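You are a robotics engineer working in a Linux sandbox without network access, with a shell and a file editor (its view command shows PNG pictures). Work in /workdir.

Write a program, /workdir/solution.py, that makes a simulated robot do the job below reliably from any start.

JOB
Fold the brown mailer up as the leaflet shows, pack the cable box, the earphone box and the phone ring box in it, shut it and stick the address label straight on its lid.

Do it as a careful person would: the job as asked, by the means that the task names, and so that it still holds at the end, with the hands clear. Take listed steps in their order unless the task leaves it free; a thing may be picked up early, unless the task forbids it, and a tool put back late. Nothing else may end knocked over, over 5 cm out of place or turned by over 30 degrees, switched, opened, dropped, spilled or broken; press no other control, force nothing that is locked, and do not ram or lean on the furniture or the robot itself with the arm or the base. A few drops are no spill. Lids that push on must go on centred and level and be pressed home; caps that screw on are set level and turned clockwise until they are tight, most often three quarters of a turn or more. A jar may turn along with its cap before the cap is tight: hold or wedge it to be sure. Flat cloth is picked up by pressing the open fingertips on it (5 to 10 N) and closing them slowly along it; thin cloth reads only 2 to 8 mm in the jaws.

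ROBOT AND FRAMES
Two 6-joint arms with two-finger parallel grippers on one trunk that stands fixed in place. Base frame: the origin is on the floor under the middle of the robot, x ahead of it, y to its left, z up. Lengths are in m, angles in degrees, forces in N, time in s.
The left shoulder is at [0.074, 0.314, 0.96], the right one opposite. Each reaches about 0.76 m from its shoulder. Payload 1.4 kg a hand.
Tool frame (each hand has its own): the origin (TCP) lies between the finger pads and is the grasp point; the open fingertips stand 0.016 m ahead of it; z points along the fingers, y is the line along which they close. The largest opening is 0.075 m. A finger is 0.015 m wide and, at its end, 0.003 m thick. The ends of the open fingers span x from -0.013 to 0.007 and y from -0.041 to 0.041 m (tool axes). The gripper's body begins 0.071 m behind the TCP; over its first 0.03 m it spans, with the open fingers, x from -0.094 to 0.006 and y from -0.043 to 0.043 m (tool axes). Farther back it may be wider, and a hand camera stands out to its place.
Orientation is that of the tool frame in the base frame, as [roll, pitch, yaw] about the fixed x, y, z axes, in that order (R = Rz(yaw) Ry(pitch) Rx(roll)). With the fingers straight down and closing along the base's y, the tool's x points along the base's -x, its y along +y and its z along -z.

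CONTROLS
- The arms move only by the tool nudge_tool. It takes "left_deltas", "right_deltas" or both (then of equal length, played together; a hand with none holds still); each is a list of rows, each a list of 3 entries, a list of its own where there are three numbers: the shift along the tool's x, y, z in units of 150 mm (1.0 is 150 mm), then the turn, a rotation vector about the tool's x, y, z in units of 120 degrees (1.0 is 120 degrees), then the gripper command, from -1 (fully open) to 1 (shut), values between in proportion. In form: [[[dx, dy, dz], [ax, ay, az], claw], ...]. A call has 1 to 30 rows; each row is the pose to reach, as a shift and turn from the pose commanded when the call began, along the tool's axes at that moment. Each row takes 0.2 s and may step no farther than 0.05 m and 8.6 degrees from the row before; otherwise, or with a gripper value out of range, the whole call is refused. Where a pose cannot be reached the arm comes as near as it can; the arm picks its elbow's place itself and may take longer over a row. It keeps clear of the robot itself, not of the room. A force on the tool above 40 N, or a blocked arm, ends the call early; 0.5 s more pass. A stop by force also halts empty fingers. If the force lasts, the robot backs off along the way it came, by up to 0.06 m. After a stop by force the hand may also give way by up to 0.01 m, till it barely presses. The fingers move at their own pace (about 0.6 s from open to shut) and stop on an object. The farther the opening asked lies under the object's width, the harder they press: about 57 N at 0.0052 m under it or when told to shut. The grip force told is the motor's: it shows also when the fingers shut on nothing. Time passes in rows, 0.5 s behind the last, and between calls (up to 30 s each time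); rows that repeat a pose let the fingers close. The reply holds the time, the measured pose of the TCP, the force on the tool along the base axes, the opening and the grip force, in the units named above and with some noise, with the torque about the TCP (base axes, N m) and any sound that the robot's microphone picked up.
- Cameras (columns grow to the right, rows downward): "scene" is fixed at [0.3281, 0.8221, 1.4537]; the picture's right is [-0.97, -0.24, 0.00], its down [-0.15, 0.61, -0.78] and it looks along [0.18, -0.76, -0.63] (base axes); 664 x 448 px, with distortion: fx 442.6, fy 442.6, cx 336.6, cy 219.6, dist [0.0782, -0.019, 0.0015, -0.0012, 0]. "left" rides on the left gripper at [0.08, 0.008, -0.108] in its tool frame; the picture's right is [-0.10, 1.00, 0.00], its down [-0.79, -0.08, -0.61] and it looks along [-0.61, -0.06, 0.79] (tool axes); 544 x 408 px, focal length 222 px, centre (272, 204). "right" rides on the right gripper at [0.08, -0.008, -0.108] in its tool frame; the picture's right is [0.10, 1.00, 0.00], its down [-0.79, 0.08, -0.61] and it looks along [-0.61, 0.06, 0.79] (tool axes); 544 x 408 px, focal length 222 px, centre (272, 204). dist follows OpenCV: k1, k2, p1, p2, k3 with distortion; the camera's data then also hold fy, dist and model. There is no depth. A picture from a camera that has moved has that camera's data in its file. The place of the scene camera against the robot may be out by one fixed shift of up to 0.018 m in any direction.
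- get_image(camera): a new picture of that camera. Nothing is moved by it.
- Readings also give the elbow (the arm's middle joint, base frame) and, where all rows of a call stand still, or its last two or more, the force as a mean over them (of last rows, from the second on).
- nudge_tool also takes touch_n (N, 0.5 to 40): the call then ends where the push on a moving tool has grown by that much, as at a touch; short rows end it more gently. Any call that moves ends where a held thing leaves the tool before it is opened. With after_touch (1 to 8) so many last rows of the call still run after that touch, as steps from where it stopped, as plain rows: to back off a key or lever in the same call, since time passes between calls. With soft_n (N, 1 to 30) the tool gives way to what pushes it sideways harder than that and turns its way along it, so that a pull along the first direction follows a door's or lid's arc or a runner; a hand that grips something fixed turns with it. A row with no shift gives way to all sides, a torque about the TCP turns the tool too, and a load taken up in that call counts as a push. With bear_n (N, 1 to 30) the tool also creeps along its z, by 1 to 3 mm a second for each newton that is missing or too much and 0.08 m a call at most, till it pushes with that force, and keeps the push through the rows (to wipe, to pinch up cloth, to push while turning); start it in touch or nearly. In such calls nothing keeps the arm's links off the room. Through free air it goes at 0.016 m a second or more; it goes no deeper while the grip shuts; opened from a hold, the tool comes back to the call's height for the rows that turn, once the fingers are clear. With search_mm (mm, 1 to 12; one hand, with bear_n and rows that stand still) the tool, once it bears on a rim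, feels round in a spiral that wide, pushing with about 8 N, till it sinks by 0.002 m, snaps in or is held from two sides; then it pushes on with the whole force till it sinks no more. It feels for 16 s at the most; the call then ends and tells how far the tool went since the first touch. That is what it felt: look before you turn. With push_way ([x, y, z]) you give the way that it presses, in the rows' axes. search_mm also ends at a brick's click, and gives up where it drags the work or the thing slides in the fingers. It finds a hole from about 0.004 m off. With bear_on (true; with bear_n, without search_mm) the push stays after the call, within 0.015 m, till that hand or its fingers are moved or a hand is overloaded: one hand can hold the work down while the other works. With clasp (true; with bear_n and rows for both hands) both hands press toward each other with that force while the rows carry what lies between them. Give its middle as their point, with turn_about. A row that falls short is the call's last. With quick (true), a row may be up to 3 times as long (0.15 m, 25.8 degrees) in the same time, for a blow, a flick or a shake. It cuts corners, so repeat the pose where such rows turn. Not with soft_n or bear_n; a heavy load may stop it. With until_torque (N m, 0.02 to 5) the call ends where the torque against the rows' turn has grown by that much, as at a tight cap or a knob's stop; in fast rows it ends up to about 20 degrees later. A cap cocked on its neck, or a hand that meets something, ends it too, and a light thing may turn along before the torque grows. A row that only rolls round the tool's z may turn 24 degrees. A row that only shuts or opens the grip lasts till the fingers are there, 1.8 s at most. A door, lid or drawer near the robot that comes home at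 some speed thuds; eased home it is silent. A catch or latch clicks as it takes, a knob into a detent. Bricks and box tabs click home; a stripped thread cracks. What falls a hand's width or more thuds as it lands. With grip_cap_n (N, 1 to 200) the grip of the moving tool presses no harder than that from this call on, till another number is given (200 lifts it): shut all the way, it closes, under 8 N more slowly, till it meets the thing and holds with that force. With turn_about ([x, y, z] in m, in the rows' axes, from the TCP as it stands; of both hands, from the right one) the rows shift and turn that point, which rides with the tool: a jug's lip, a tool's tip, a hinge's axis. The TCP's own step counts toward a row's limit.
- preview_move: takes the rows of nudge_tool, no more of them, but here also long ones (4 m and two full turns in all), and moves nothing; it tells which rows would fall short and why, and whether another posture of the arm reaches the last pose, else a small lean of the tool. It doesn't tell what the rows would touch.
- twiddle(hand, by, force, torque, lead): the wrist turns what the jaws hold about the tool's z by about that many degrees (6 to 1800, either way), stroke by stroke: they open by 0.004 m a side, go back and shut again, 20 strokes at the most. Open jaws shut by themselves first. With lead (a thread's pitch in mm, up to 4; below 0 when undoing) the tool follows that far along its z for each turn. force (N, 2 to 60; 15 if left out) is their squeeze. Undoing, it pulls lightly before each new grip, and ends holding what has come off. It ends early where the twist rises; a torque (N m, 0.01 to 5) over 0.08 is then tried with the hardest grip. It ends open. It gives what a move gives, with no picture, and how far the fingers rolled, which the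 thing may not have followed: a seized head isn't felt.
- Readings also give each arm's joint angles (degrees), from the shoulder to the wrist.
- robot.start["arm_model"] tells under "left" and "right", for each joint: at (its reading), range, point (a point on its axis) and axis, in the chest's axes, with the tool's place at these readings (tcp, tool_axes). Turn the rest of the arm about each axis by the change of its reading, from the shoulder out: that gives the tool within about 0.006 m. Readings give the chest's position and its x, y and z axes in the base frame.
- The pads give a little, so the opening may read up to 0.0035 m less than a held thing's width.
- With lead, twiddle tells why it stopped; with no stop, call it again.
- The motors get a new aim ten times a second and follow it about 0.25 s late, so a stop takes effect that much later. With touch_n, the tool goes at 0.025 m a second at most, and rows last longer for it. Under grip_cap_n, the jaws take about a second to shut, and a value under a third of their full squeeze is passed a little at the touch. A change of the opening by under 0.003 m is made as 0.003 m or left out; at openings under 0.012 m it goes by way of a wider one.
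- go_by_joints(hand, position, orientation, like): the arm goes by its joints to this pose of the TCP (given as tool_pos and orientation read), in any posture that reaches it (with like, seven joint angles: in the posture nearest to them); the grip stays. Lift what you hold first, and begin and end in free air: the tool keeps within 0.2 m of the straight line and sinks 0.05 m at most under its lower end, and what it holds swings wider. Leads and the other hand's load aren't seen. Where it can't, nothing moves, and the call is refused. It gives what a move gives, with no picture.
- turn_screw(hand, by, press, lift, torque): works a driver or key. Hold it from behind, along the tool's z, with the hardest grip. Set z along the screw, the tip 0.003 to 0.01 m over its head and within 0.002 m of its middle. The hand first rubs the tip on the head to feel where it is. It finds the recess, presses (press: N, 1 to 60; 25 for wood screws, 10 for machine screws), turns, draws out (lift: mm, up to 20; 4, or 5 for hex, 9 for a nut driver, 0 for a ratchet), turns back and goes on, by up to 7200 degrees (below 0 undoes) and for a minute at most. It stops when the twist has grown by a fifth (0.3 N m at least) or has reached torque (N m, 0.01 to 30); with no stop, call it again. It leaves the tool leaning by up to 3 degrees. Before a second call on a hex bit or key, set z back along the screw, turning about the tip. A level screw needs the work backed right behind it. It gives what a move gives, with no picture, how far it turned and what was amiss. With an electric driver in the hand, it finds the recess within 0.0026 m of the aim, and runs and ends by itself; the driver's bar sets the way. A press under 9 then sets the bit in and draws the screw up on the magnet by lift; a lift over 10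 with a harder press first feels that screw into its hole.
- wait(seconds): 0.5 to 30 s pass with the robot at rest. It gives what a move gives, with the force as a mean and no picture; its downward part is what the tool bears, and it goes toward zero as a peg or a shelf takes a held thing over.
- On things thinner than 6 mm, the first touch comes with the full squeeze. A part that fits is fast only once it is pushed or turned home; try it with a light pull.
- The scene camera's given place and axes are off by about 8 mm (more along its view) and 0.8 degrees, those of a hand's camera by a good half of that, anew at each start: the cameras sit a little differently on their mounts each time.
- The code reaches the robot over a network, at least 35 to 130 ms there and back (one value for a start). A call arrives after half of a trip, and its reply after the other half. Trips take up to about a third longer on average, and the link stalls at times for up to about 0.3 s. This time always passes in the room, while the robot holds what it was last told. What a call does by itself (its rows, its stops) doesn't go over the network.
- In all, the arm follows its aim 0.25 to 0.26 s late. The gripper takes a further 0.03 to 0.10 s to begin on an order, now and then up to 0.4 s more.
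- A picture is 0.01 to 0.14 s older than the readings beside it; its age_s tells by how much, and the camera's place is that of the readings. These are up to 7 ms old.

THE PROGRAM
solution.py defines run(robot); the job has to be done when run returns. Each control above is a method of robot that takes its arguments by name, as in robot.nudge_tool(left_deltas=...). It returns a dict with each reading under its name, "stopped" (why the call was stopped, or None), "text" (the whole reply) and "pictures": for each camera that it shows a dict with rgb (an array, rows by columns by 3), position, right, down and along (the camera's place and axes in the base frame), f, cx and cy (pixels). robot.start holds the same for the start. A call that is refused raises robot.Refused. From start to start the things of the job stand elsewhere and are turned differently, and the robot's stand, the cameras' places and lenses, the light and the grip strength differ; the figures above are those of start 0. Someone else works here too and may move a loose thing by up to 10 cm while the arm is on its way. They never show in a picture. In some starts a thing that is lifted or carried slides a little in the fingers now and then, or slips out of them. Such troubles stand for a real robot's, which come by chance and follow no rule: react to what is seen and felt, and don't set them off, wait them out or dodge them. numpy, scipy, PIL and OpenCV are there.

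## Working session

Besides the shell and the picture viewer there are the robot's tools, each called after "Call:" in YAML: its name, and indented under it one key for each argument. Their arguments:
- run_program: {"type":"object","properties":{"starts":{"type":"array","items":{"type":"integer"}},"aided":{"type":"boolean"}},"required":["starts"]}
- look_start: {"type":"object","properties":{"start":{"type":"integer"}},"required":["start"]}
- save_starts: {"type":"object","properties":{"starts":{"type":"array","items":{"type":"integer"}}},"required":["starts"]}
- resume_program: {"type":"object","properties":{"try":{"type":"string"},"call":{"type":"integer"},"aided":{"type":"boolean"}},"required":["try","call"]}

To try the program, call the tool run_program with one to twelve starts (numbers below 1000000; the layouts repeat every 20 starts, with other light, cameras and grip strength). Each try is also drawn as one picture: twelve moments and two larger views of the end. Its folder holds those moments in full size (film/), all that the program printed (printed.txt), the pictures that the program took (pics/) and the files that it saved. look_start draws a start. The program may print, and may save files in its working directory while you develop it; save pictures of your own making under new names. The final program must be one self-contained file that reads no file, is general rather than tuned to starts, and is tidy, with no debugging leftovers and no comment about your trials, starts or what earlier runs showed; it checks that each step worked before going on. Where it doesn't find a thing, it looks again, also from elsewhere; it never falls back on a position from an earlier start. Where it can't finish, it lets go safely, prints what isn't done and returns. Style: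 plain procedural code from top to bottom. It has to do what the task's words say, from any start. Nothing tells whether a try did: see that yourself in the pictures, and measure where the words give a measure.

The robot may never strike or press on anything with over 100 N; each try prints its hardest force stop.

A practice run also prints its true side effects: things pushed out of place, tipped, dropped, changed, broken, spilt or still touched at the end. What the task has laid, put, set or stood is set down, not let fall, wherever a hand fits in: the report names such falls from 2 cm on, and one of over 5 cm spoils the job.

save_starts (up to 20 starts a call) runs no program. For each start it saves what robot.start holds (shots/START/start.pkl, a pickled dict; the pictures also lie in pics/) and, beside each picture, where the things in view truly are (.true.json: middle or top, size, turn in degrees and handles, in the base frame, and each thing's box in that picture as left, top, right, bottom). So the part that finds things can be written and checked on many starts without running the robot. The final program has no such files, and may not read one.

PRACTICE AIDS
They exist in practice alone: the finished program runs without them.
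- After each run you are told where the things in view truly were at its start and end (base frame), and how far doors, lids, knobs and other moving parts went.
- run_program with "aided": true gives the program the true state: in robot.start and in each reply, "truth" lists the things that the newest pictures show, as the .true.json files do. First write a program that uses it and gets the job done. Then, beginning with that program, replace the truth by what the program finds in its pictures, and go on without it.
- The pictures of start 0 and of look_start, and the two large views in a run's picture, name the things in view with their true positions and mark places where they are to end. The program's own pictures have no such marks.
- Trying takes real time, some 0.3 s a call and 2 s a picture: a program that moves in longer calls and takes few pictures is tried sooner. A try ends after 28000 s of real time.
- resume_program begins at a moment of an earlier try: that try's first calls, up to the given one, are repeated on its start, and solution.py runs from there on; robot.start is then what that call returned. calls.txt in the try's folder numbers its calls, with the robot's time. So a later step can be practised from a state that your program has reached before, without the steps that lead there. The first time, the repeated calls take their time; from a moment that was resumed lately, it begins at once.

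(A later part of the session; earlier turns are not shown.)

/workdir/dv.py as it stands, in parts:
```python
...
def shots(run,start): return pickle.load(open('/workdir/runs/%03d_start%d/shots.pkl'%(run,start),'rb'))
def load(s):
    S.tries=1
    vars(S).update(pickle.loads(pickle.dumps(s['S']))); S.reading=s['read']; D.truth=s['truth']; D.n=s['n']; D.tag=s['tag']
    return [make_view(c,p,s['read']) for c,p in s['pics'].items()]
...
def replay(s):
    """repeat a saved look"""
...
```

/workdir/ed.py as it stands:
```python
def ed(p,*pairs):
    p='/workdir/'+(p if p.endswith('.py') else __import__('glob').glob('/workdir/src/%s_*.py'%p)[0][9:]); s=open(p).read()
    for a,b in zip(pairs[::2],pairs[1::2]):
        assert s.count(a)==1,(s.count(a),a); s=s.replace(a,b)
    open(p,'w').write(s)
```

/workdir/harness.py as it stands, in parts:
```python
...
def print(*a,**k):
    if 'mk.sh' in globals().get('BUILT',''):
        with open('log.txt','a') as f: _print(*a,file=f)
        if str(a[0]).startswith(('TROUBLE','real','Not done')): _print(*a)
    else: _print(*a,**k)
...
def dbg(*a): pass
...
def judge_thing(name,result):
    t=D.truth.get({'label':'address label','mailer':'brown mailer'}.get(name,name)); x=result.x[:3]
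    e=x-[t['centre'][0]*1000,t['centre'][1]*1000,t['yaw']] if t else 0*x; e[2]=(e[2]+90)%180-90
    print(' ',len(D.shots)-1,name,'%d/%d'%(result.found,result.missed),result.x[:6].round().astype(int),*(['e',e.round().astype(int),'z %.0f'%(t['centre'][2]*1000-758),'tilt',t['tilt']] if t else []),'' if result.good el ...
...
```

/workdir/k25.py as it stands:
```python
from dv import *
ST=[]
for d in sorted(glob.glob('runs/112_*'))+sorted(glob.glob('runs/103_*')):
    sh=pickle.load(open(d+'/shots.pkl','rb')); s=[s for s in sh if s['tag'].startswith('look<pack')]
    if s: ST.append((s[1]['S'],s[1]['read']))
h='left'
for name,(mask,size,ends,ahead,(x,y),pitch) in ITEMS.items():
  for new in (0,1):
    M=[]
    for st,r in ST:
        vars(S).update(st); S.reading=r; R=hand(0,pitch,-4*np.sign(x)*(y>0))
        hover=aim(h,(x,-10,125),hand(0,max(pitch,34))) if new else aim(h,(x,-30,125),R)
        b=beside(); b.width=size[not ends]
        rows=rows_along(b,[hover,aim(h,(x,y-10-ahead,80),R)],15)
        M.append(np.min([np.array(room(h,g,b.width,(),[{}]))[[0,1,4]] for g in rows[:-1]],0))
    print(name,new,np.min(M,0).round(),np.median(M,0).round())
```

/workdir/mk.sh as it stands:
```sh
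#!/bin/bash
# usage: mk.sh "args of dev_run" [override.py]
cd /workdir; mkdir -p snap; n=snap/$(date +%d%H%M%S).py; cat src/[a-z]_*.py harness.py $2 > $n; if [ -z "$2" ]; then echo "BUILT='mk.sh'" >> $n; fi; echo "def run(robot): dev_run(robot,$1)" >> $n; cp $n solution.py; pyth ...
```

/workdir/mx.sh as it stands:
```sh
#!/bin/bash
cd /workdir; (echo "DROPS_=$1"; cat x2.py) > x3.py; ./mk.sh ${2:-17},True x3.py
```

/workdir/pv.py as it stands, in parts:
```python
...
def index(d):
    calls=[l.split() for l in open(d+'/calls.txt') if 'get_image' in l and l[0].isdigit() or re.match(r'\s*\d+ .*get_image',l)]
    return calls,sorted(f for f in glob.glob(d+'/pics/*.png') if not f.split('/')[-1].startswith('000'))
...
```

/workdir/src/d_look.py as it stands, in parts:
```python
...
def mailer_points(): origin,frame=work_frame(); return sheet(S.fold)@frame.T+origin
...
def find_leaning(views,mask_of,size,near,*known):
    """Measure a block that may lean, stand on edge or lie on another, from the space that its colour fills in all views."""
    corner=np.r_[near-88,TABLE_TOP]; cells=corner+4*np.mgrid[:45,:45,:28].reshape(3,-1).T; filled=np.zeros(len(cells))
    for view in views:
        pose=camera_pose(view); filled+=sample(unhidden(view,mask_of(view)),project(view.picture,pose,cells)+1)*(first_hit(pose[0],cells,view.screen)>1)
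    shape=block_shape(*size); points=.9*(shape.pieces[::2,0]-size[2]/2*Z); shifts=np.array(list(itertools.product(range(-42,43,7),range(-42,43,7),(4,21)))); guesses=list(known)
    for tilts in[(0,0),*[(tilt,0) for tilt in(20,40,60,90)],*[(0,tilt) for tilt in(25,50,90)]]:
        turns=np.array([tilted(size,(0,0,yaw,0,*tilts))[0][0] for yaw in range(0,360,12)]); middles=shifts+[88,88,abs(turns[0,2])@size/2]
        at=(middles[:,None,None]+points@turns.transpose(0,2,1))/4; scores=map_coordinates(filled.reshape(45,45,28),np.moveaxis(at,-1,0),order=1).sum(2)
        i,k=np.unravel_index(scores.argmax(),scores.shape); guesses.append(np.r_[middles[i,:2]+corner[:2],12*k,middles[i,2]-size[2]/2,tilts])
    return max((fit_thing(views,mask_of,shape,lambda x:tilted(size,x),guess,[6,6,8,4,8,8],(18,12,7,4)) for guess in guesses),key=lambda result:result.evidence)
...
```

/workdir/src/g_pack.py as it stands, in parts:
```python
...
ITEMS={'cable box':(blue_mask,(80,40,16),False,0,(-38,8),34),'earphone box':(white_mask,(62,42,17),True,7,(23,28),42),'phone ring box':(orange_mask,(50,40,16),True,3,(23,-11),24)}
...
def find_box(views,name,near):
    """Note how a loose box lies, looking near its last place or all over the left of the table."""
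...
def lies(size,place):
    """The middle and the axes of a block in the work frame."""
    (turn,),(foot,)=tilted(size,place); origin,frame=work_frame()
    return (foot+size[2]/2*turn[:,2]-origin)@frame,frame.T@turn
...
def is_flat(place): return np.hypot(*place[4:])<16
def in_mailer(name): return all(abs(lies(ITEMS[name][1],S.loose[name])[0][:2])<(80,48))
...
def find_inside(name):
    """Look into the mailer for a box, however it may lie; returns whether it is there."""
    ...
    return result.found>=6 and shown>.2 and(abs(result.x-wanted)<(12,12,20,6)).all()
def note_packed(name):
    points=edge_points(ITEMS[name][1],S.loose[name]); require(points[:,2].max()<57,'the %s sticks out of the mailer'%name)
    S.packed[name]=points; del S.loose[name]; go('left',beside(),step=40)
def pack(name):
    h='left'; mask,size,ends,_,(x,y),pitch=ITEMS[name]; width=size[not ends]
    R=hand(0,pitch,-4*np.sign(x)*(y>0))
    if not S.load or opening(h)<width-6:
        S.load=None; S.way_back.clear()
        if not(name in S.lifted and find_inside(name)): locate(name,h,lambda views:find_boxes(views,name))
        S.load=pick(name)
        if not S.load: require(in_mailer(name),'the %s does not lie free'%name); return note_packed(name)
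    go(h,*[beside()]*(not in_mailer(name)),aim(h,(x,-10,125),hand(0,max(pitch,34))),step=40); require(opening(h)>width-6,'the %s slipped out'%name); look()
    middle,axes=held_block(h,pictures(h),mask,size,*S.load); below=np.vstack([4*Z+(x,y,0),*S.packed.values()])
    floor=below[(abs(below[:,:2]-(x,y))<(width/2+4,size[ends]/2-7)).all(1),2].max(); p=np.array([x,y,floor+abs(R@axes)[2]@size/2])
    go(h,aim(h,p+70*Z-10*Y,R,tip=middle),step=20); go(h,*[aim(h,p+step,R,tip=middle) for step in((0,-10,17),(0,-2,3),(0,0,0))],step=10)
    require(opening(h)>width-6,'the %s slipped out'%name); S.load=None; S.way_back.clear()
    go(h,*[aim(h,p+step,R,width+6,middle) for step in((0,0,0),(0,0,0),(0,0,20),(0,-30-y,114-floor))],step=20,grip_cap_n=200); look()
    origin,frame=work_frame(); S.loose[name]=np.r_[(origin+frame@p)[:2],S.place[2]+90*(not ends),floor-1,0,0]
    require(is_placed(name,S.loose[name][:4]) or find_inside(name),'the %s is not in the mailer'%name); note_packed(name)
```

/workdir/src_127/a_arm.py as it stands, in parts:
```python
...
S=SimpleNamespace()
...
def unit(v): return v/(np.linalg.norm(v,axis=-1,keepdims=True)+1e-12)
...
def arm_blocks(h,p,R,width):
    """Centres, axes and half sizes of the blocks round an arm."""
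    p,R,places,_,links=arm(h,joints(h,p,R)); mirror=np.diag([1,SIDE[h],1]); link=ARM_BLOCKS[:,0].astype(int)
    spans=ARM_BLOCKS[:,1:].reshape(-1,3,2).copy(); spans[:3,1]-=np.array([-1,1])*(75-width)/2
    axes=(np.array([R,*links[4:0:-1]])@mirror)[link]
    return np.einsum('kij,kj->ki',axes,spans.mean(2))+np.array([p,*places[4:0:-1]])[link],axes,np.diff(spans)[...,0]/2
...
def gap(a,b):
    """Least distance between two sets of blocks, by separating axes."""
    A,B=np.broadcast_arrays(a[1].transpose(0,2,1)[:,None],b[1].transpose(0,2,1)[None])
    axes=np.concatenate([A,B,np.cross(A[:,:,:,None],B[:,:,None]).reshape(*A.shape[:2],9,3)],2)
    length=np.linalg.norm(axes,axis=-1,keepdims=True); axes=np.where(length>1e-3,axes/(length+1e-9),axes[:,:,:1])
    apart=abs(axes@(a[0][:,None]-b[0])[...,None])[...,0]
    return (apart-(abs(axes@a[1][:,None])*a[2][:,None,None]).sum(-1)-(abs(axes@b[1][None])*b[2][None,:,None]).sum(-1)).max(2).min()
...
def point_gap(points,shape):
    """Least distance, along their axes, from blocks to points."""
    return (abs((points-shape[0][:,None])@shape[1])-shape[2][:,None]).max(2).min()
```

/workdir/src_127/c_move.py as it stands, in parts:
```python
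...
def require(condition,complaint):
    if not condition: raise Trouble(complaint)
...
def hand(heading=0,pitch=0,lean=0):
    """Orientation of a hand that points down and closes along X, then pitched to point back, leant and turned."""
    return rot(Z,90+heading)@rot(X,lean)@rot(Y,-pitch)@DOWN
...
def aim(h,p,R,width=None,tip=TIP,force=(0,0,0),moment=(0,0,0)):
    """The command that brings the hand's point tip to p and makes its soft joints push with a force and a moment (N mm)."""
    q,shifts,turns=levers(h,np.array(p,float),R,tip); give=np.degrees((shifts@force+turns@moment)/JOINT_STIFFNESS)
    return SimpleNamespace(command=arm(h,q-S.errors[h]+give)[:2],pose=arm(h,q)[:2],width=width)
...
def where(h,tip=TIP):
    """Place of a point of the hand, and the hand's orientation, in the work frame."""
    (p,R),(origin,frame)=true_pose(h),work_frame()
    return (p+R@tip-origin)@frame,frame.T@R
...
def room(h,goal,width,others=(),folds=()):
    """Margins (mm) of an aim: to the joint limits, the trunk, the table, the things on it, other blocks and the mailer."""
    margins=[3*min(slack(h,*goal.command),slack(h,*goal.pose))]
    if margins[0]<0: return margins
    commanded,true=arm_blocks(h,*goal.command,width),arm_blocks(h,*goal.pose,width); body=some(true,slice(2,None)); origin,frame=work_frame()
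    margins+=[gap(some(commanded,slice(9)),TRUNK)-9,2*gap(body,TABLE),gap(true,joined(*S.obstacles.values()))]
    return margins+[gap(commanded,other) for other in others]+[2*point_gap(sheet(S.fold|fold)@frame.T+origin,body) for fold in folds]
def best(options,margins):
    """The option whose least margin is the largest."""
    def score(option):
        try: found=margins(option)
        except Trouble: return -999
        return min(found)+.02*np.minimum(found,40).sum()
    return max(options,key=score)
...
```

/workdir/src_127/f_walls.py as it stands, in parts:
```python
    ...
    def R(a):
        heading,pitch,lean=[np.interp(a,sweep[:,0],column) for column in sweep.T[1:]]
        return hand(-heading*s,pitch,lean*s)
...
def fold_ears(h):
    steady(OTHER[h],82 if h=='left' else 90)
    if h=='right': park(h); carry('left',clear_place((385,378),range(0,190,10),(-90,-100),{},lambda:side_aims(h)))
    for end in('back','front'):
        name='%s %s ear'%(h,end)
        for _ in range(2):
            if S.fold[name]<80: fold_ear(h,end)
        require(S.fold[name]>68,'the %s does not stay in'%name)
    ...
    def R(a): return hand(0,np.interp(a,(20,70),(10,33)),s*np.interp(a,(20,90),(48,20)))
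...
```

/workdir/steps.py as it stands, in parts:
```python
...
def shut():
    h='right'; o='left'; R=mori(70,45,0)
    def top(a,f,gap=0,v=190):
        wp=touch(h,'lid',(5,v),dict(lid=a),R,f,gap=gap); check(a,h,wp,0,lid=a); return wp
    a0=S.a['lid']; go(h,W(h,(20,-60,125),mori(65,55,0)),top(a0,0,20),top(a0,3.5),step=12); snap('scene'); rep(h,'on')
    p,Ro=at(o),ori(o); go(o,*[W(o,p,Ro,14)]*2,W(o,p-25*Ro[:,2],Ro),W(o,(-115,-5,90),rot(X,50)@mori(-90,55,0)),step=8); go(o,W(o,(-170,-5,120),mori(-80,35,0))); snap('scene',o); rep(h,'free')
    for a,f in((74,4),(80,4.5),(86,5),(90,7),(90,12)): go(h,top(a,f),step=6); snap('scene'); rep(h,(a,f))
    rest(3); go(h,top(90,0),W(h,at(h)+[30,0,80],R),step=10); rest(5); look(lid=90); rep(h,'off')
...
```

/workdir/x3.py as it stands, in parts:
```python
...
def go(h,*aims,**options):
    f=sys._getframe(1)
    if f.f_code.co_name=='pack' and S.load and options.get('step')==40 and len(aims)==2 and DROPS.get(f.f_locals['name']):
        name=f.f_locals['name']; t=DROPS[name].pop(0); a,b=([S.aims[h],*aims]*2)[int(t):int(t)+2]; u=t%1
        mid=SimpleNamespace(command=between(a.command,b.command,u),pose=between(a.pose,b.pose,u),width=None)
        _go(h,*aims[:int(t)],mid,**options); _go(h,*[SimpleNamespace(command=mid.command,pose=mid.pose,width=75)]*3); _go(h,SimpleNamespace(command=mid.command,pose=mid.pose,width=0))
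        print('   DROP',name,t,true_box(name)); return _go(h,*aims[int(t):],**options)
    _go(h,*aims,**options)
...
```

Call:
resume_program:
  try: "112_start301"
  call: 657
  aided: true

```text
start 301: the program ran to its end; ended at 765 s after 150 calls; force stops 0; side effects: ob cable was dropped, not set down; cable box was let fall 7 cm into its place; picture: runs/130_start301/film.png
truly, at the start (base frame, m): brown mailer middle [0.418, 0.043, 0.751], turned -58.0 degrees; cable box middle [0.438, 0.452, 0.762], turned -22.0 degrees; brown mailer inside top [0.422, 0.045, 0.753], turned -58.0 degrees; earphone box middle [0.406, 0.381, 0.762], turned -30.0 degrees; phone ring box middle [0.373, 0.31, 0.762], turned -19.0 degrees; address label middle [0.454, -0.355, 0.825], turned -88.0 degrees; brown mailer left inner wall middle [0.323, 0.197, 0.751], turned to -0.0 degrees (shut 90.0, open 0.0); label feeder middle [0.498, -0.354, 0.787], turned -88.0 degrees; brown mailer left wall top middle [0.339, 0.17, 0.751], turned to -0.0 degrees (shut 90.0, open 0.0); brown mailer left outer wall middle [0.356, 0.143, 0.751], turned to -0.0 degrees (shut 90.0, open 0.0); picking tray middle [0.406, 0.381, 0.757], turned -25.0 degrees; brown mailer left back ear middle [0.429, 0.176, 0.751], turned to 0.0 degrees (shut 90.0, open 0.0); brown mailer left front ear middle [0.294, 0.092, 0.751], turned to -0.0 degrees (shut 90.0, open 0.0); brown mailer left lid wing middle [0.502, 0.21, 0.751], turned to 0.0 degrees (shut 90.0, open 0.0); right drawer of the table middle [0.448, -0.29, 0.655], slid to 0.0 (shut 0.0, open 0.31); brown mailer back wall middle [0.487, 0.085, 0.751], turned to -0.0 degrees (shut 90.0, open 0.0)
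truly, at the end (base frame, m): brown mailer middle [0.377, -0.054, 0.751], turned -89.0 degrees; cable box middle [0.357, -0.001, 0.788], turned 1.0 degrees; brown mailer inside top [0.381, -0.054, 0.753], turned -89.0 degrees; earphone box middle [0.406, 0.381, 0.762], turned -30.0 degrees; phone ring box middle [0.373, 0.31, 0.762], turned -19.0 degrees; address label middle [0.454, -0.355, 0.825], turned -88.0 degrees; brown mailer right lid wing middle [0.431, -0.151, 0.86], turned to -1.3 degrees (shut 90.0, open 0.0); brown mailer right wall top middle [0.379, -0.139, 0.81], turned to 90.3 degrees (shut 90.0, open 0.0); picking tray middle [0.406, 0.381, 0.757], turned -25.0 degrees; brown mailer right outer wall middle [0.379, -0.142, 0.781], turned to 89.5 degrees (shut 90.0, open 0.0); brown mailer right inner wall middle [0.379, -0.135, 0.781], turned to 89.0 degrees (shut 90.0, open 0.0); label feeder middle [0.498, -0.354, 0.787], turned -88.0 degrees; brown mailer tuck flap middle [0.428, -0.053, 0.935], turned to 0.9 degrees (shut 90.0, open 0.0); brown mailer lid middle [0.428, -0.053, 0.859], turned to -0.8 degrees (shut 90.0, open 0.0); brown mailer front wall middle [0.326, -0.055, 0.78], turned to 90.5 degrees (shut 90.0, open 0.0); brown mailer left lid wing middle [0.426, 0.045, 0.86], turned to 0.0 degrees (shut 90.0, open 0.0)
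truly, parts that move: brown mailer left inner wall turns from 90 (shut) to 0 (open) degrees: -0 at the start, -0 to 91.1 on the way, 91.1 at the end; brown mailer left wall top turns from 90 (shut) to 0 (open) degrees: -0 at the start, -0 to 88.2 on the way, 88.2 at the end; brown mailer left outer wall turns from 90 (shut) to 0 (open) degrees: -0 at the start, -0 to 89.5 on the way, 89.5 at the end; brown mailer left back ear turns from 90 (shut) to 0 (open) degrees: 0 at the start, 0 to 0 on the way, 0 at the end; brown mailer left front ear turns from 90 (shut) to 0 (open) degrees: -0 at the start, -0 to -0 on the way, -0 at the end; brown mailer left lid wing turns from 90 (shut) to 0 (open) degrees: 0 at the start, 0 to 0 on the way, 0 at the end; right drawer of the table slides from 0 (shut) to 310 (open) mm: 0 at the start, 0 to 0 on the way, 0 at the end; brown mailer back wall turns from 90 (shut) to 0 (open) degrees: -0 at the start, -0 to 90.5 on the way, 90.5 at the end
resumed /workdir/st/n_641.00_-0_-0.pkl
== 15 pack cable box call 658 t 642
  0 cable box 56/0 [447 449 -22   5   0   0] e [ 9 -3  0] z 4 tilt 0 
   way cable box (1, -1, 34, 0) margin 70 room 31
  1 cable box 42/0 [447 449 -22   5   0   0] e [ 9 -3  0] z 4 tilt 0 
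   DROP cable box 1.9 mailer frame [-56. -24.  38.] yaw 90 tilt 47; tray frame [ 117. -367.]
pack, try 1: the cable box slipped out.
   snag ['pack:1016', 'require:377']
   peek 2 snag [377 -54 -89] z751 tilt 0
   sync [2. 1. 1.] [ 1. -1. -1.]
  3  115/2 [377 -54 -89] e [ 5 -1  0] front=90(+4) back=90(-2) ro=90(+0) rt=90(-6) ri=89(+7) 
  4 find_inside 123/5 [377 -54 -89] e [ 5 -3 -1] lo=89(-1) lt=88(-5) li=91(+5) 
  7 cable box 50/2 [ 360    0 -166   29  -53  -14] e [ 3  1 13] z 30 tilt 47 
   way cable box None margin -99 None
   way cable box (1, 1, 25, 0.0) margin -76 room 4
pack, try 2: the cable box sticks out of the mailer.
   snag ['pack:1015', 'note_packed:1006', 'require:377']
   peek 8 snag [377 -54 -89] z751 tilt 0
   sync [-1. -0.  3.] [-3. -0. -0.]
  13 cable box 43/3 [ 360    1 -164   29  -53  -16] e [ 3  2 15] z 30 tilt 47 
   way cable box None margin -99 None
   way cable box (1, 1, 25, 0.0) margin -83 room 3
pack, try 3: the cable box sticks out of the mailer.
   snag ['pack:1015', 'note_packed:1006', 'require:377']
   peek 14 snag [377 -54 -89] z751 tilt 0
   sync [-1. -0.  1.] [-2. -1. -1.]
  19 cable box 47/3 [ 359    0 -163   31  -53  -15] e [ 2  1 16] z 30 tilt 47 
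   way cable box None margin -99 None
   way cable box (1, 1, 25, 0.0) margin -81 room 3
pack, try 4: the cable box sticks out of the mailer.
   snag ['pack:1015', 'note_packed:1006', 'require:377']
   peek 20 snag [377 -54 -89] z751 tilt 0
   sync [-1.  1.  2.] [-2. -0.  1.]
  25 cable box 49/3 [ 361   -1 -166   29  -53  -13] e [ 4  0 13] z 30 tilt 47 
   way cable box None margin -99 None
   way cable box (1, -1, 5, 0.0) margin -76 room 3
pack, try 5: the cable box sticks out of the mailer.
   snag ['pack:1015', 'note_packed:1006', 'require:377']
   peek 26 snag [377 -54 -89] z751 tilt 0
TROUBLE 15 pack did not work ['attempt']
   sync [-1.  1.  2.] [-3. -1. -0.]
real 197 s, began 06:49:17
```

```bash
cd /workdir; python3 - <<'E'
from ed import ed
ed('g',"aim(h,(x,-10,125),hand(0,max(pitch,34))),step=40)","aim(h,(x,-2,125),hand(0,max(pitch,34))),step=40)",
"""def note_packed(name):
""","""def slide_clear(name):
    \"\"\"Draw a box in the mailer off the walls, where the flap and the wings come down; one that leans falls flat.\"\"\"
    h='left'; size=ITEMS[name][1]; middle,axes=lies(size,S.loose[name]); up=axes[:,2]*np.sign(axes[2,2]); card=mailer_points()
    reach=abs(Rotation.align_vectors(Z,up)[0].as_matrix()@axes)[:2]@size/2; start=middle+size[2]/2*up
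    end=np.r_[np.clip(start[:2],reach-(68,40),(68,48)-reach),start[2] if is_flat(S.loose[name]) else 3+size[2]]
    if np.linalg.norm(end-start)<5 or up[2]<.4: return False
    def path(way): R=hand(*way); return [aim(h,p,R,14) for p in(start+90*Z-30*R[:,2],start+12*Z,start,end,end+12*Z,end+90*Z-30*R[:,2])]
    def margins(way): return [min(*room(h,goal,14)[:2],3*point_gap(card,arm_blocks(h,*goal.pose,14))) for goal in path(way)]
    way=best(itertools.product(range(-60,61,15),range(10,45,5)),margins); R=hand(*way); force=2*unit((end-start)*[1,1,1e-3])-4*Z
    dbg(print('   slide',name,start,end,way,np.round(margins(way))))
    if min(margins(way))<-6: return False
    go(h,*path(way)[:2],step=25); go(h,aim(h,start,R,force=-4*Z),*[aim(h,start+t*(end-start),R,force=force) for t in(.3,1,1)],step=4)
    p=where(h)[0]; go(h,aim(h,p+12*Z,R),aim(h,p+90*Z-30*R[:,2],R),step=20)
    return True
def leave_inside(name):
    \"\"\"Leave a box that cannot be taken again in the mailer, lying so that the lid can shut.\"\"\"
    require(in_mailer(name),'the %s does not lie free'%name)
    for _ in range(3):
        if not slide_clear(name): break
        require(find_inside(name),'the %s is not in the mailer'%name)
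    note_packed(name)
def note_packed(name):
""","require(in_mailer(name),'the %s does not lie free'%name); return note_packed(name)","return leave_inside(name)")
ed('k25.py',"(x,-10,125)","(x,-2,125)")
E
python3 k25.py;  ./mx.sh "{'cable box':[1.86],'earphone box':[1.8],'phone ring box':[1.7]}" 22
```

```text
cable box 0 [109.  51.  29.] [132.  58.  32.]
cable box 1 [110.  56.  14.] [133.  63.  20.]
earphone box 0 [103.  47.  29.] [133.  54.  34.]
earphone box 1 [79. 55. 22.] [111.  58.  27.]
phone ring box 0 [43. 55. 28.] [67. 61. 33.]
phone ring box 1 [56. 56. 18.] [80. 63. 23.]
```

Call:
resume_program:
  try: "112_start301"
  call: 657
  aided: true

```text
start 301: the program ran to its end; ended at 1272 s after 704 calls; force stops 0; side effects: ob cable was dropped, not set down; ob buds was dropped, not set down; cable box was let fall 5 cm into its place; earphone box was let fall 10 cm into its place; picture: runs/131_start301/film.png
truly, at the start (base frame, m): brown mailer middle [0.418, 0.043, 0.751], turned -58.0 degrees; cable box middle [0.438, 0.452, 0.762], turned -22.0 degrees; brown mailer inside top [0.422, 0.045, 0.753], turned -58.0 degrees; earphone box middle [0.406, 0.381, 0.762], turned -30.0 degrees; phone ring box middle [0.373, 0.31, 0.762], turned -19.0 degrees; address label middle [0.454, -0.355, 0.825], turned -88.0 degrees; brown mailer left inner wall middle [0.323, 0.197, 0.751], turned to -0.0 degrees (shut 90.0, open 0.0); label feeder middle [0.498, -0.354, 0.787], turned -88.0 degrees; brown mailer left wall top middle [0.339, 0.17, 0.751], turned to -0.0 degrees (shut 90.0, open 0.0); brown mailer left outer wall middle [0.356, 0.143, 0.751], turned to -0.0 degrees (shut 90.0, open 0.0); picking tray middle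 [0.406, 0.381, 0.757], turned -25.0 degrees; brown mailer left back ear middle [0.429, 0.176, 0.751], turned to 0.0 degrees (shut 90.0, open 0.0); brown mailer left front ear middle [0.294, 0.092, 0.751], turned to -0.0 degrees (shut 90.0, open 0.0); brown mailer left lid wing middle [0.502, 0.21, 0.751], turned to 0.0 degrees (shut 90.0, open 0.0); right drawer of the table middle [0.448, -0.29, 0.655], slid to 0.0 (shut 0.0, open 0.31); brown mailer back wall middle [0.487, 0.085, 0.751], turned to -0.0 degrees (shut 90.0, open 0.0)
truly, at the end (base frame, m): address label middle [0.454, -0.355, 0.825], turned -88.0 degrees; brown mailer lid middle [0.403, 0.036, 0.815], turned to 81.9 degrees (shut 90.0, open 0.0); brown mailer right wall top middle [0.397, -0.049, 0.81], turned to 90.2 degrees (shut 90.0, open 0.0); brown mailer left wall top middle [0.408, 0.121, 0.81], turned to 89.3 degrees (shut 90.0, open 0.0); brown mailer right lid wing middle [0.396, -0.036, 0.795], turned to 103.3 degrees (shut 90.0, open 0.0); brown mailer tuck flap middle [0.354, 0.039, 0.796], turned to 96.9 degrees (shut 90.0, open 0.0); brown mailer left outer wall middle [0.408, 0.124, 0.781], turned to 89.5 degrees (shut 90.0, open 0.0); brown mailer front wall middle [0.351, 0.039, 0.78], turned to 89.7 degrees (shut 90.0, open 0.0); brown mailer left lid wing middle [0.405, 0.106, 0.796], turned to 110.7 degrees (shut 90.0, open 0.0); brown mailer back wall middle [0.453, 0.033, 0.781], turned to 91.2 degrees (shut 90.0, open 0.0); picking tray middle [0.406, 0.381, 0.757], turned -25.0 degrees; left drawer of the table middle [0.448, 0.31, 0.655], slid to 0.0 (shut 0.0, open 0.31); right drawer of the table middle [0.448, -0.29, 0.655], slid to 0.0 (shut 0.0, open 0.31); label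 feeder middle [0.498, -0.354, 0.787], turned -88.0 degrees; square parcel middle [0.773, 0.347, 0.77], turned -95.0 degrees; leaflet middle [0.782, 0.027, 0.883], turned -93.0 degrees
truly, parts that move: brown mailer left inner wall turns from 90 (shut) to 0 (open) degrees: -0 at the start, -0 to 91.1 on the way, 90 at the end; brown mailer left wall top turns from 90 (shut) to 0 (open) degrees: -0 at the start, -0 to 89.3 on the way, 89.3 at the end; brown mailer left outer wall turns from 90 (shut) to 0 (open) degrees: -0 at the start, -0 to 89.5 on the way, 89.5 at the end; brown mailer left back ear turns from 90 (shut) to 0 (open) degrees: 0 at the start, 0 to 89.5 on the way, 89.4 at the end; brown mailer left front ear turns from 90 (shut) to 0 (open) degrees: -0 at the start, -0 to 89.5 on the way, 89.5 at the end; brown mailer left lid wing turns from 90 (shut) to 0 (open) degrees: 0 at the start, 0 to 172 on the way, 110.7 at the end; right drawer of the table slides from 0 (shut) to 310 (open) mm: 0 at the start, 0 to 0 on the way, 0 at the end; brown mailer back wall turns from 90 (shut) to 0 (open) degrees: -0 at the start, -0 to 91.3 on the way, 91.2 at the end
   slide earphone box [-25.4   3.9  30.2] [-25.4   3.9  20. ] (0, 40) [77. 43. 43. 25. 43. 71.]
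  52 earphone box 62/1 [383 -45 -91  14  13 -18] e [10 -2 -1] z 13 tilt 18 
   slide earphone box [-18.    4.4  30. ] [-18.    4.4  20. ] (0, 40) [77. 43. 43. 27. 43. 71.]
  56 earphone box 62/1 [383 -46 -91  14  12 -16] e [10 -2 -1] z 13 tilt 18 
   slide earphone box [-17.6   4.   30.1] [-17.6   4.   20. ] (0, 40) [77. 42. 42. 26. 42. 71.]
  60 earphone box 61/0 [384 -46 -91  13  11 -16] e [11 -2 -1] z 12 tilt 18 
== 17 pack phone ring box call 1061 t 1012
  61 phone ring box 51/0 [382 304 -18   5   0   0] e [ 9 -6  1] z 4 tilt 0 
   way phone ring box (0, 1, 24, 3) margin 70 room 45
  62 phone ring box 42/0 [382 306 -19   5   0   0] e [ 9 -4  0] z 4 tilt 0 
   DROP phone ring box 1.7 mailer frame [-59. -13.  38.] yaw 0 tilt 28; tray frame [ 130. -367.]
pack, try 1: the phone ring box slipped out.
   snag ['pack:1037', 'require:377']
   peek 63 snag [374 -59 -90] z751 tilt 0
   sync [-1. -1.  2.] [-3. -0.  1.]
  68 phone ring box 36/9 [377 -13 -93  35 -35   2] e [ 8 -6 -3] z 30 tilt 28 
   way phone ring box None margin -99 None
   way phone ring box (1, -1, 15, -13.0) margin 4 room 24
   set aside phone ring box [387.8 308.5 154.5   5.    0.    0. ] 25 [141. 108.  69. 528.  70.  68.  35.]
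   way phone ring box (0, -1, 24, 3) margin 70 room 53
  69 phone ring box 39/0 [387 309 157   5   0   0] e [ 9 -5  0] z 4 tilt 0 
  71 held  12/0 [ 0.7 -1.  -2. ]
  73 phone ring box 19/16 [368 -93 -94  30] e [ 5 -6 -4] z 16 tilt 36 BAD
== 18 ready_lid call 1169 t 1114
  75 carry 60/0 [375  35 -90] e [ 7 -7 -1] 
== 19 fold_flap call 1195 t 1132
   peek 79 fold_flap [374  34 -91] z752 tilt 0 flap=34
  80 fold_flap 160/8 [374  34 -91] e [ 8 -6  0] flap=33(+1) 
   peek 81 fold_flap [374  34 -91] z751 tilt 0 flap=106
  82 fold_flap 161/8 [375  33 -91] e [ 8 -6  0] flap=61(+1) 
== 20 fold_wing right call 1248 t 1181
  84 fold_wing 118/20 [371  32 -91] e [ 8 -5 -1] rw=172(+2) 
== 21 fold_wing left call 1273 t 1196
  85 fold_wing 125/20 [372  33 -92] e [ 7 -5 -1] 
  86 fold_wing 119/19 [368  33 -91] e [ 8 -4 -1] lw=172(+2) 
== 22 shut_lid call 1300 t 1213
  87 tuck_lid 57/0 [404  35 -94] e [ 6 -6 -1] lid=67(+2) flap=105(-5) rw=103(+0) 
  88 shut_lid 137/1 [403  36 -94] e [ 5 -5  0] lw=103(+1) 
   peek 89 shut_lid [402  36 -94] z751 tilt 0 lid=82
  90 shut_lid 146/3 [402  36 -94] e [ 6 -4 -1] lid=82(+3) flap=97(-1) lw=111(-7) 
== 23 end call 1361 t 1272
real 1344 s, began 06:54:08
```

```bash
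cd /workdir; cut -c1-170 runs/131_start301/printed.txt | head -70; ls runs | tail -3; ls runs/131_start301/pics | grep right | tr '\n' ' '
```

```text
resumed /workdir/st/n_641.00_-0_-0.pkl
== 15 pack cable box call 658 t 642
  0 cable box 56/0 [447 449 -22   5   0   0] e [ 9 -3  0] z 4 tilt 0 
   way cable box (1, -1, 34, 0) margin 70 room 31
  1 cable box 42/0 [447 449 -22   5   0   0] e [ 9 -3  0] z 4 tilt 0 
   DROP cable box 1.86 mailer frame [-67. -16.  68.] yaw 89 tilt 3; tray frame [ 119. -354.]
pack, try 1: the cable box slipped out.
   snag ['pack:1037', 'require:377']
   peek 2 snag [377 -54 -89] z751 tilt 0
   sync [ 1.  0. -1.] [ 1. -0. -0.]
  3  114/9 [377 -54 -89] e [ 5 -2  0] front=91(+5) back=90(-3) ro=90(-0) rt=90(-5) ri=89(+8) 
  4 find_inside 110/10 [377 -54 -89] e [ 6 -3 -1] lo=90(-2) lt=88(-4) 
  6 find_inside 114/8 [377 -54 -89] e [ 7 -4  0] li=91(+4) 
  7 cable box 8/30 [384  24   0   4   0   0] e [20 14  0] z 60 tilt 3 BAD
  8 cable box 0/0 [388 -60 -75   4   0   0] e [ 24 -70 -75] z 60 tilt 3 BAD
  9 cable box 27/1 [392 -44  -1  23   1  -4] e [ 28 -54  -1] z 60 tilt 3 
   way cable box (1, -1, 34, 0) margin 2 room 45
pack, try 2: the cable box is not between the fingers.
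   snag ['pack:1035', 'pick:982', 'grasp:951', 'require:377']
   peek 10 snag [377 -53 -89] z751 tilt 0
   sync [ 0.  1. -0.] [-2. -1. -1.]
  14 find_inside 126/1 [377 -53 -89] e [ 6 -5  0] lfe=90(+0) 
  15 cable box 22/1 [372   7   0   5   0   0] e [ 4  1 -1] z 3 tilt 0 
   way cable box (1, -1, 24, 0) margin -143 room -5
   way cable box (1, -1, 15, -28.0) margin -136 room -4
   slide cable box [-65.4 -10.2  20.6] [-47.    0.5  20.6] (45, 40) [18.  4.  0. 13. 17.  3.]
  16 find_inside 107/1 [382 -69 -92] e [ 5 -3  0] 
  19 cable box 24/0 [380  -9  -5   5   0   0] e [ 4  2 -3] z 3 tilt 0 
   slide cable box [-64.9  -9.8  20.6] [-46.2   0.9  20.6] (45, 40) [17.  6.  2. 13. 20. -1.]
pack, try 3: left hand would fall short: row 8 (row 8: joint 4 at its end (1 is at the shoulder); short by 0.006 m and 0.0 degrees; no clear posture reaches the last pose
   snag ['pack:1036', 'leave_inside:1023', 'slide_clear:1017', 'go:1350']
   peek 20 snag [389 -85 -91] z751 tilt 0
   sync [0. 1. 0.] [-2. -0.  0.]
  21  97/1 [385 -79 -91] e [ 5 -5  0] 
  25 cable box 30/0 [383 -20  -3   5   0   0] e [ 4  1 -2] z 3 tilt 0 
   way cable box (1, -1, 29, 0) margin -141 room -5
   way cable box (1, -1, 25, -28.0) margin -134 room -4
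   slide cable box [-65.1  -8.9  20.7] [-47.    0.5  20.7] (30, 40) [67.  5. -3. 10. 28. 54.]
  26 find_inside 113/2 [389 -92 -92] e [ 5 -3  0] 
  29 cable box 26/0 [389 -33  -3   5   0   0] e [ 4  1 -2] z 3 tilt 0 
   slide cable box [-64.2  -8.1  20.6] [-47.4   0.3  20.6] (30, 40) [62.  5. -3.  9. 28. 43.]
  30 find_inside 112/0 [ 391 -105  -94] e [ 5 -3 -1] 
  33 cable box 27/0 [394 -47  -6   4   0   0] e [ 4  0 -2] z 3 tilt 0 
   slide cable box [-62.9  -7.3  20.5] [-46.9   0.5  20.5] (30, 40) [55. 10. -4. 10. 27. 37.]
  34 find_inside 132/1 [ 390 -120  -96] e [ 5 -3 -1] 
  37 cable box 26/0 [ 396  -61 -187    4    0    0] e [ 4  2 -1] z 3 tilt 0 
== 16 pack earphone box call 900 t 869
   put back [ 395. -125.  -97.] [385. -60. -90.]
  38 take_wall 125/0 [ 390 -120  -96] e [ 5 -5 -1] rfe=89(+1) 
  39 carry 84/0 [374 -59 -90] e [ 6 -5 -1] rbe=90(+0) 
  41 earphone box 48/0 [415 376 150   5   0   0] e [ 9 -5  0] z 4 tilt 0 
   way earphone box (0, -1, 37, 7) margin 60 room 36
  42 earphone box 34/9 [415 376 151   5   0   0] e [ 9 -5  1] z 4 tilt 0 
   DROP earphone box 1.8 mailer frame [-28.  -8.  23.] yaw -1 tilt 22; tray frame [ 146. -392.]
pack, try 1: the earphone box slipped out.
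   snag ['pack:1037', 'require:377']
   peek 43 snag [374 -59 -90] z751 tilt 0
   sync [ 2.  3. -0.] [-1.  0.  1.]
  48 earphone box 61/0 [383 -38 -91  14  14 -15] e [10 -2  0] z 15 tilt 22 
   way earphone box None margin -99 None
   way earphone box (1, -1, 35, -19.0) margin -27 room 21
   slide earphone box [-25.4   3.9  30.2] [-25.4   3.9  20. ] (0, 40) [77. 43. 43. 25. 43. 71.]
  52 earphone box 62/1 [383 -45 -91  14  13 -18] e [10 -2 -1] z 13 tilt 18 
   slide earphone box [-18.    4.4  30. ] [-18.    4.4  20. ] (0, 40) [77. 43. 43. 27. 43. 71.]
  56 earphone box 62/1 [383 -46 -91  14  12 -16] e [10 -2 -1] z 13 tilt 18 
   slide earphone box [-17.6   4.   30.1] [-17.6   4.   20. ] (0, 40) [77. 42. 42. 26. 42. 71.]
  60 earphone box 61/0 [384 -46 -91  13  11 -16] e [11 -2 -1] z 12 tilt 18 
== 17 pack phone ring box call 1061 t 1012
  61 phone ring box 51/0 [382 304 -18   5   0   0] e [ 9 -6  1] z 4 tilt 0 
   way phone ring box (0, 1, 24, 3) margin 70 room 45
129_start301
130_start301
131_start301
1001_right.json 1001_right.png 1010_right.json 1010_right.png 1017_right.json 1017_right.png 1019_right.json 1019_right.png 1028_right.json 1028_right.png 1042_right.json 1042_right.png 1044_right.json 1044_right.png 1053_right.json 1053_right.png 1067_right.json 1067_right.png 1069_right.json 1069_right.png 1078_right.json 1078_right.png 1092_right.json 1092_right.png 1094_right.json 1094_right.png 1103_right.json 1103_right.png 1135_right.json 1135_right.png 1144_right.json 1144_right.png 1151_right.json 1151_right.png 1153_right.json 1153_right.png 1162_right.json 1162_right.png 1200_right.json 1200_right.png 1210_right.json 1210_right.png 1222_right.json 1222_right.png 1233_right.json 1233_right.png 1240_right.json 1240_right.png 1246_right.json 1246_right.png 1255_right.json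 1255_right.png 1272_right.json 1272_right.png 1293_right.json 1293_right.png 1299_right.json 1299_right.png 1318_right.json 1318_right.png 1326_right.json 1326_right.png 1345_right.json 1345_right.png 1379_right.json 1379_right.png 1388_right.json 1388_right.png 1406_right.json 1406_right.png 734_right.json 734_right.png 743_right.json 743_right.png 750_right.json 750_right.png 752_right.json 752_right.png 761_right.json 761_right.png 792_right.json 792_right.png 799_right.json 799_right.png 801_right.json 801_right.png 810_right.json 810_right.png 824_right.json 824_right.png 826_right.json 826_right.png 835_right.json 835_right.png 849_right.json 849_right.png 856_right.json 856_right.png 858_right.json 858_right.png 867_right.json 867_right.png 881_right.json 881_right.png 883_right.json 883_right.png 892_right.json 892_right.png 906_right.json 906_right.png 908_right.json 908_right.png 917_right.json 917_right.png 931_right.json 931_right.png 933_right.json 933_right.png 942_right.json 942_right.png 953_right.json 953_right.png 964_right.json 964_right.png 971_right.json 971_right.png 
```

```bash
cd /workdir; sed -n '/^def shut_lid/,/^"## /p' src/h_lid.py | cut -c1-240; grep -h -A6 "== 22" runs/1[01][0-9]_start*/log.txt | grep -E "shut_lid .*lid=" | grep -oE "lid=[0-9]+\([-+0-9]+\)" | sort | uniq -c | sort -k2 | tr '\n' ' '; cat > k25.py <<'E'
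from dv import *
ST=[]
for d in sorted(glob.glob('runs/112_*'))+sorted(glob.glob('runs/103_*')):
    sh=pickle.load(open(d+'/shots.pkl','rb')); s=[s for s in sh if s['tag'].startswith('look<pack')]
    if s: ST.append((s[1]['S'],s[1]['read']))
    s=[s for s in sh if s['tag'].startswith('look<stick_label') or s['tag'].startswith('look<shut_lid')]
    print(d[-3:],[(x['tag'][5:9],round(x['S']['fold']['lid'],1)) for x in s],end='; ')
h='right'; print()
for heading in(60,75,90):
  for pitch in(30,45,55):
    M=[]
    for st,r in ST:
        vars(S).update(st); S.reading=r; R=hand(heading,pitch)
        try: M.append(min(min(room(h,aim(h,p,R),0,(),[{}])) for p in(np.array((86,-15,60)),np.array((150,-25,130)))))
        except Trouble: M.append(-99)
    print(heading,pitch,np.sort(M)[[0,2,10]].round())
E
python3 k25.py
```

```text
def shut_lid():
    h,o,R='right','left',hand(70,45)
    def lid(a,push,away=0,drag=0): return touch(h,'lid',(5,190),{'lid':a},R,push,away=away,drag=drag)
    if o in S.grips:
        tuck_lid(); go(h,lid(S.fold['lid'],0,20),lid(S.fold['lid'],3.5,drag=X),step=12)
        p,axes=where(o); p=p-8*frames_at({})['lid'][0][:,2]; del S.grips[o]; S.fold['left wing']=103
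        go(o,*[aim(o,p,axes,30)]*2,aim(o,p-25*axes[:,2],axes),aim(o,(-115,-5,98),rot(X,50)@hand(-90,55)),step=8); go(o,aim(o,(-170,-5,120),hand(-80,35)))
        look({'lid':72,'flap':100},{'lid':52,'flap':60})
    else: go(h,aim(h,(120,-20,170),R,0),lid(S.fold['lid'],0,20))
    require(S.fold['lid']>60 and S.fold['flap']>80,'the flap is not behind the front wall')
    for a,push in((74,4),(80,4.5),(86,5),(90,7),(90,12)): go(h,lid(max(a,S.fold['lid']),push),step=6)
    rest(3); go(h,lid(90,0),aim(h,where(h)[0]+[30,0,80],R),step=10); rest(5); look({'lid':90,'flap':90},{'lid':70},{'lid':52,'flap':60})
    require(is_shut(),'the lid does not stay shut')
"## Label"
      1 lid=60(+0)       1 lid=63(+0)       5 lid=92(+0)      10 lid=92(+1)       5 lid=92(+2)       6 lid=92(-0)       2 lid=92(-1)       1 lid=92(-2)       1 lid=92(-4) 200 [('shut', np.float64(70.9)), ('shut', np.float64(67.7)), ('stic', np.float64(88.3))]; 207 [('shut', np.float64(67.2)), ('shut', np.float64(67.7)), ('stic', np.float64(90.3))]; 209 [('shut', np.float64(66.6)), ('shut', np.float64(66.7)), ('stic', np.float64(90.0))]; 216 [('shut', np.float64(67.3)), ('shut', np.float64(65.7)), ('stic', np.float64(90.3))]; 301 [('shut', np.float64(68.6)), ('shut', np.float64(67.2)), ('stic', np.float64(91.3))]; 304 [('shut', np.float64(68.6)), ('shut', np.float64(70.3)), ('stic', np.float64(90.9))]; 305 [('shut', np.float64(71.6)), ('shut', np.float64(61.3))]; 306 [('shut', np.float64(64.4)), ('shut', np.float64(64.2)), ('stic', np.float64(88.6))]; 308 [('shut', np.float64(70.3)), ('shut', np.float64(68.2)), ('stic', np.float64(90.5))]; 310 [('shut', np.float64(69.2)), ('shut', np.float64(67.3)), ('stic', np.float64(89.2))]; 317 []; 318 [('shut', np.float64(68.2)), ('shut', np.float64(69.9)), ('stic', np.float64(90.8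))]; 103 [('shut', np.float64(69.2)), ('shut', np.float64(68.7)), ('stic', np.float64(88.4))]; 114 [('shut', np.float64(67.4)), ('shut', np.float64(67.7)), ('stic', np.float64(90.4))]; 200 [('shut', np.float64(70.9)), ('shut', np.float64(63.4)), ('stic', np.float64(88.3))]; 202 [('shut', np.float64(70.2)), ('shut', np.float64(68.6)), ('stic', np.float64(90.9))]; 207 []; 209 []; 211 [('shut', np.float64(66.9)), ('shut', np.float64(66.8)), ('stic', np.float64(90.8))]; 212 [('shut', np.float64(68.1)), ('shut', np.float64(68.4)), ('stic', np.float64(90.3))]; 213 [('shut', np.float64(66.1)), ('shut', np.float64(67.5)), ('stic', np.float64(90.6))]; 215 [('shut', np.float64(68.0)), ('shut', np.float64(68.0)), ('stic', np.float64(90.9))]; 216 [('shut', np.float64(68.4)), ('shut', np.float64(68.4)), ('stic', np.float64(90.1))]; 219 [('shut', np.float64(67.8)), ('shut', np.float64(66.2)), ('stic', np.float64(89.2))]; 
60 30 [15. 16. 16.]
60 45 [ 4. 26. 52.]
60 55 [-8. 18. 60.]
75 30 [22. 23. 26.]
75 45 [-1.  8. 39.]
75 55 [-24.   1.  44.]
90 30 [22. 24. 42.]
90 45 [-15.   0.  23.]
90 55 [-27. -23.  11.]
```

```bash
cd /workdir; grep -n "def is_shut" src/*.py; grep -n "is_shut" src/*.py | cut -c1-200; grep -n "def put_back" -A12 src/*.py | cut -c1-220; grep -h -B1 -A3 "lid=92(-4)" runs/1[01][0-9]_start*/log.txt | cut -c1-160;  grep -l "lid=92(-4)" runs/1[01][0-9]_start*/log.txt
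```

```text
src/f_walls.py:35:def is_shut(): return S.fold['lid']+S.fold['back']>175
src/f_walls.py:35:def is_shut(): return S.fold['lid']+S.fold['back']>175
src/f_walls.py:38:    start=S.place; spots=[(60,0,61)] if is_shut() else[(100,10,3)]+[(100,75,3),(100,165,3)]*int(S.fold['back']<4)
src/f_walls.py:75:    if flat or is_shut(): park(*HANDS); slide(goal)
src/h_lid.py:89:    require(is_shut(),'the lid does not stay shut')
src/h_lid.py:142:    require(is_shut(),'the lid does not stay shut'); park(*HANDS)
src/f_walls.py:70:def put_back():
src/f_walls.py-71-    """Take the mailer to the place where it is worked on, if it has strayed from there."""
src/f_walls.py-72-    flat=S.fold['front']<35; goal=S.flat_place if flat else S.box_place
src/f_walls.py-73-    if goal is None or S.grips or S.fold['rock'] or(abs(S.place-goal)<(26,26,9)).all(): return
src/f_walls.py-74-    dbg(print('   put back',S.place.round(),goal))
src/f_walls.py-75-    if flat or is_shut(): park(*HANDS); slide(goal)
src/f_walls.py-76-    elif S.fold['lid']<25: shift_box(goal)
src/f_walls.py-77-def square_up():
src/f_walls.py-78-    def hardest(): return [('right',goal) for goal in(aim('right',(88,228,2),hand(0,17,50)),aim('right',(50,228,10),hand(0,25,8),60),under_flap(136,1),over_flap(30,220))]
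src/f_walls.py-79-    S.flat_place=clear_place(range(335,270,-10),range(-120,120,10),(-90,-100,-110),{},hardest); slide(S.flat_place)
src/f_walls.py-80-"## Back and front walls"
src/f_walls.py-81-def lifted(angle):
src/f_walls.py-82-    """The folds when the flap is pushed up and the back wall follows."""
   peek 88 shut_lid [ 415   19 -101] z751 tilt 0 lid=92 flap=88
  89 shut_lid 125/0 [ 415   19 -101] e [-7 12  2] lid=92(-4) flap=88(+4) 
== 23 stick_label call 809 t 787
  90 label 46/4 [ 355 -360  -88   77] e [-6  5  2] tilt 0 
  91 label 57/12 [ 369 -357  -88   75] e [8 8 2] tilt 0 
runs/101_start34/log.txt
```

```bash
cd /workdir; cat > k26.py <<'E'
from dv import *
out=[]
for d in sorted(glob.glob('runs/1[01]*_*'))+['runs/131_start301']:
    if not os.path.exists(d+'/shots.pkl'): continue
    sh=pickle.load(open(d+'/shots.pkl','rb'))
    v=sorted({round(x['S']['fold']['lid']+x['S']['fold']['back'],1) for x in sh if x['S']['fold']['lid']>80})
    if v: out.append((v[0],d[5:]))
print(sorted(out)[:12],len(out))
s=[s for s in shots(131,301) if s['tag'].startswith('look<shut')][-1]; replay(s); print(S.fold['lid'],S.fold['back'])
E
python3 k26.py | sed 's/np.float64//g'
```

```text
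[((179.2), '101_start34'), ((180.3), '112_start200'), ((180.4), '103_start219'), ((180.5), '103_start103'), ((180.6), '101_start39'), ((180.6), '112_start306'), ((180.7), '101_start37'), ((180.7), '103_start200'), ((180.9), '112_start305'), ((181.1), '112_start310'), ((181.2), '103_start212'), ((181.2), '112_start301')] 31
  -1 shut_lid 146/3 [402  36 -94] e [ 6 -4 -1] front=90(+5) back=91(-0) lid=82(+3) flap=97(-1) lo=90(-1) lt=89(-6) lw=111(-7) ro=90(+0) rt=90(-6) ri=89(+6) rw=103(-0) 
85.20481963117646 90.79832716777354
```

```bash
cd /workdir; python3 - <<'E'
from ed import ed
ed('f',">175",">177.5")
ed('d',"range(-42,43,7),(4,21))","range(-42,43,7),(4,21,60))")
s=open('src/g_pack.py').read()
a,b=s.index('def slide_clear('),s.index('def leave_inside(')
s=s[:a]+'''def slide_clear(name):
    """Draw a box in the mailer off the walls, where the flap and the wings come down; one that leans falls flat."""
    h,o='left','right'; size=ITEMS[name][1]; middle,axes=lies(size,S.loose[name]); up=axes[:,2]*np.sign(axes[2,2])
    reach=abs(Rotation.align_vectors(Z,up)[0].as_matrix()@axes)[:2]@size/2; start=middle+size[2]/2*up
    end=np.r_[np.clip(start[:2],reach-(68,40),(68,48)-reach),start[2] if is_flat(S.loose[name]) else 3+size[2]]
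    if np.linalg.norm((end-start)[:2])<5 or up[2]<.4: return False
    steadying=[aim(o,p,hand(90,30),0,force=-push*Z) for p,push in(((200,-40,150),0),((92,-15,75),0),((85,-15,60),12))]
    card,other=mailer_points(),arm_blocks(o,*steadying[-1].pose,0)
    def path(way): R=hand(*way); return [aim(h,p,R,14) for p in(start+80*Z-40*R[:,2],start+12*Z,start,end,end+12*Z,end+80*Z-40*R[:,2])]
    def margins(way): return [min(*room(h,goal,14)[:2],gap(arm_blocks(h,*goal.pose,14),other),6+3*point_gap(card,arm_blocks(h,*goal.pose,14))) for goal in path(way)]
    way=best(itertools.product(range(-60,61,15),range(10,45,5)),margins); R=hand(*way); force=2.5*unit((end-start)*[1,1,0])-4*Z
    dbg(print('   slide',name,start,end,way,np.round(margins(way))))
    if min(margins(way))<0: return False
    go(h,path(way)[0]); go(o,*steadying[:2]); go(o,steadying[2],step=6); go(h,path(way)[1],step=20)
    go(h,aim(h,start,R,force=-4*Z),*[aim(h,start+t*(end-start),R,force=force) for t in(.3,1,1)],step=4)
    go(h,aim(h,where(h)[0]+12*Z,R),path(way)[-1],step=20); go(o,*steadying[1::-1],step=20)
    return True
'''+s[b:]
s=s.replace("""    for _ in range(3):
        if not slide_clear(name): break""","""    for _ in range(2):
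        if not slide_clear(name): break""")
open('src/g_pack.py','w').write(s)
E
cat > k27.py <<'E'
from dv import *
sh=shots(131,301); name='cable box'
for ids in((5,7),(8,),(9,),(13,15)):
    views=sum([load(sh[i]) for i in ids],[]); S.loose={name:np.r_[S.place,3,0,0] if ids!=(9,) else sh[9]['S']['loose'][name]}
    t=time.time(); r=find_box(views,name,ids!=(8,)); print([v.camera for v in views],'%.1f s'%(time.time()-t),end=' '); judge_thing(name,r)
E
python3 k27.py; ./mx.sh "{'cable box':[1.86]}" 22
```

```text
['right', 'scene', 'left'] 1.8 s   -1 cable box 63/3 [ 373    9 -179   61   -1   -4] e [ 9 -1  1] z 60 tilt 3 
['left', 'scene'] 1.2 s   -1 cable box 0/0 [388 -60 -75   4   0   0] e [ 24 -70 -75] z 60 tilt 3 BAD
['left', 'scene'] 1.3 s   -1 cable box 27/1 [392 -43  -1  23   1  -4] e [ 28 -53  -1] z 60 tilt 3 
['right', 'scene', 'left'] 1.8 s   -1 cable box 22/1 [372   7   0   5   0   0] e [ 4  1 -1] z 3 tilt 0 
```

```bash
cd /workdir; ./mx.sh "{'cable box':[1.86,1.88,1.9]}" 22
```

```text
(no output)
```

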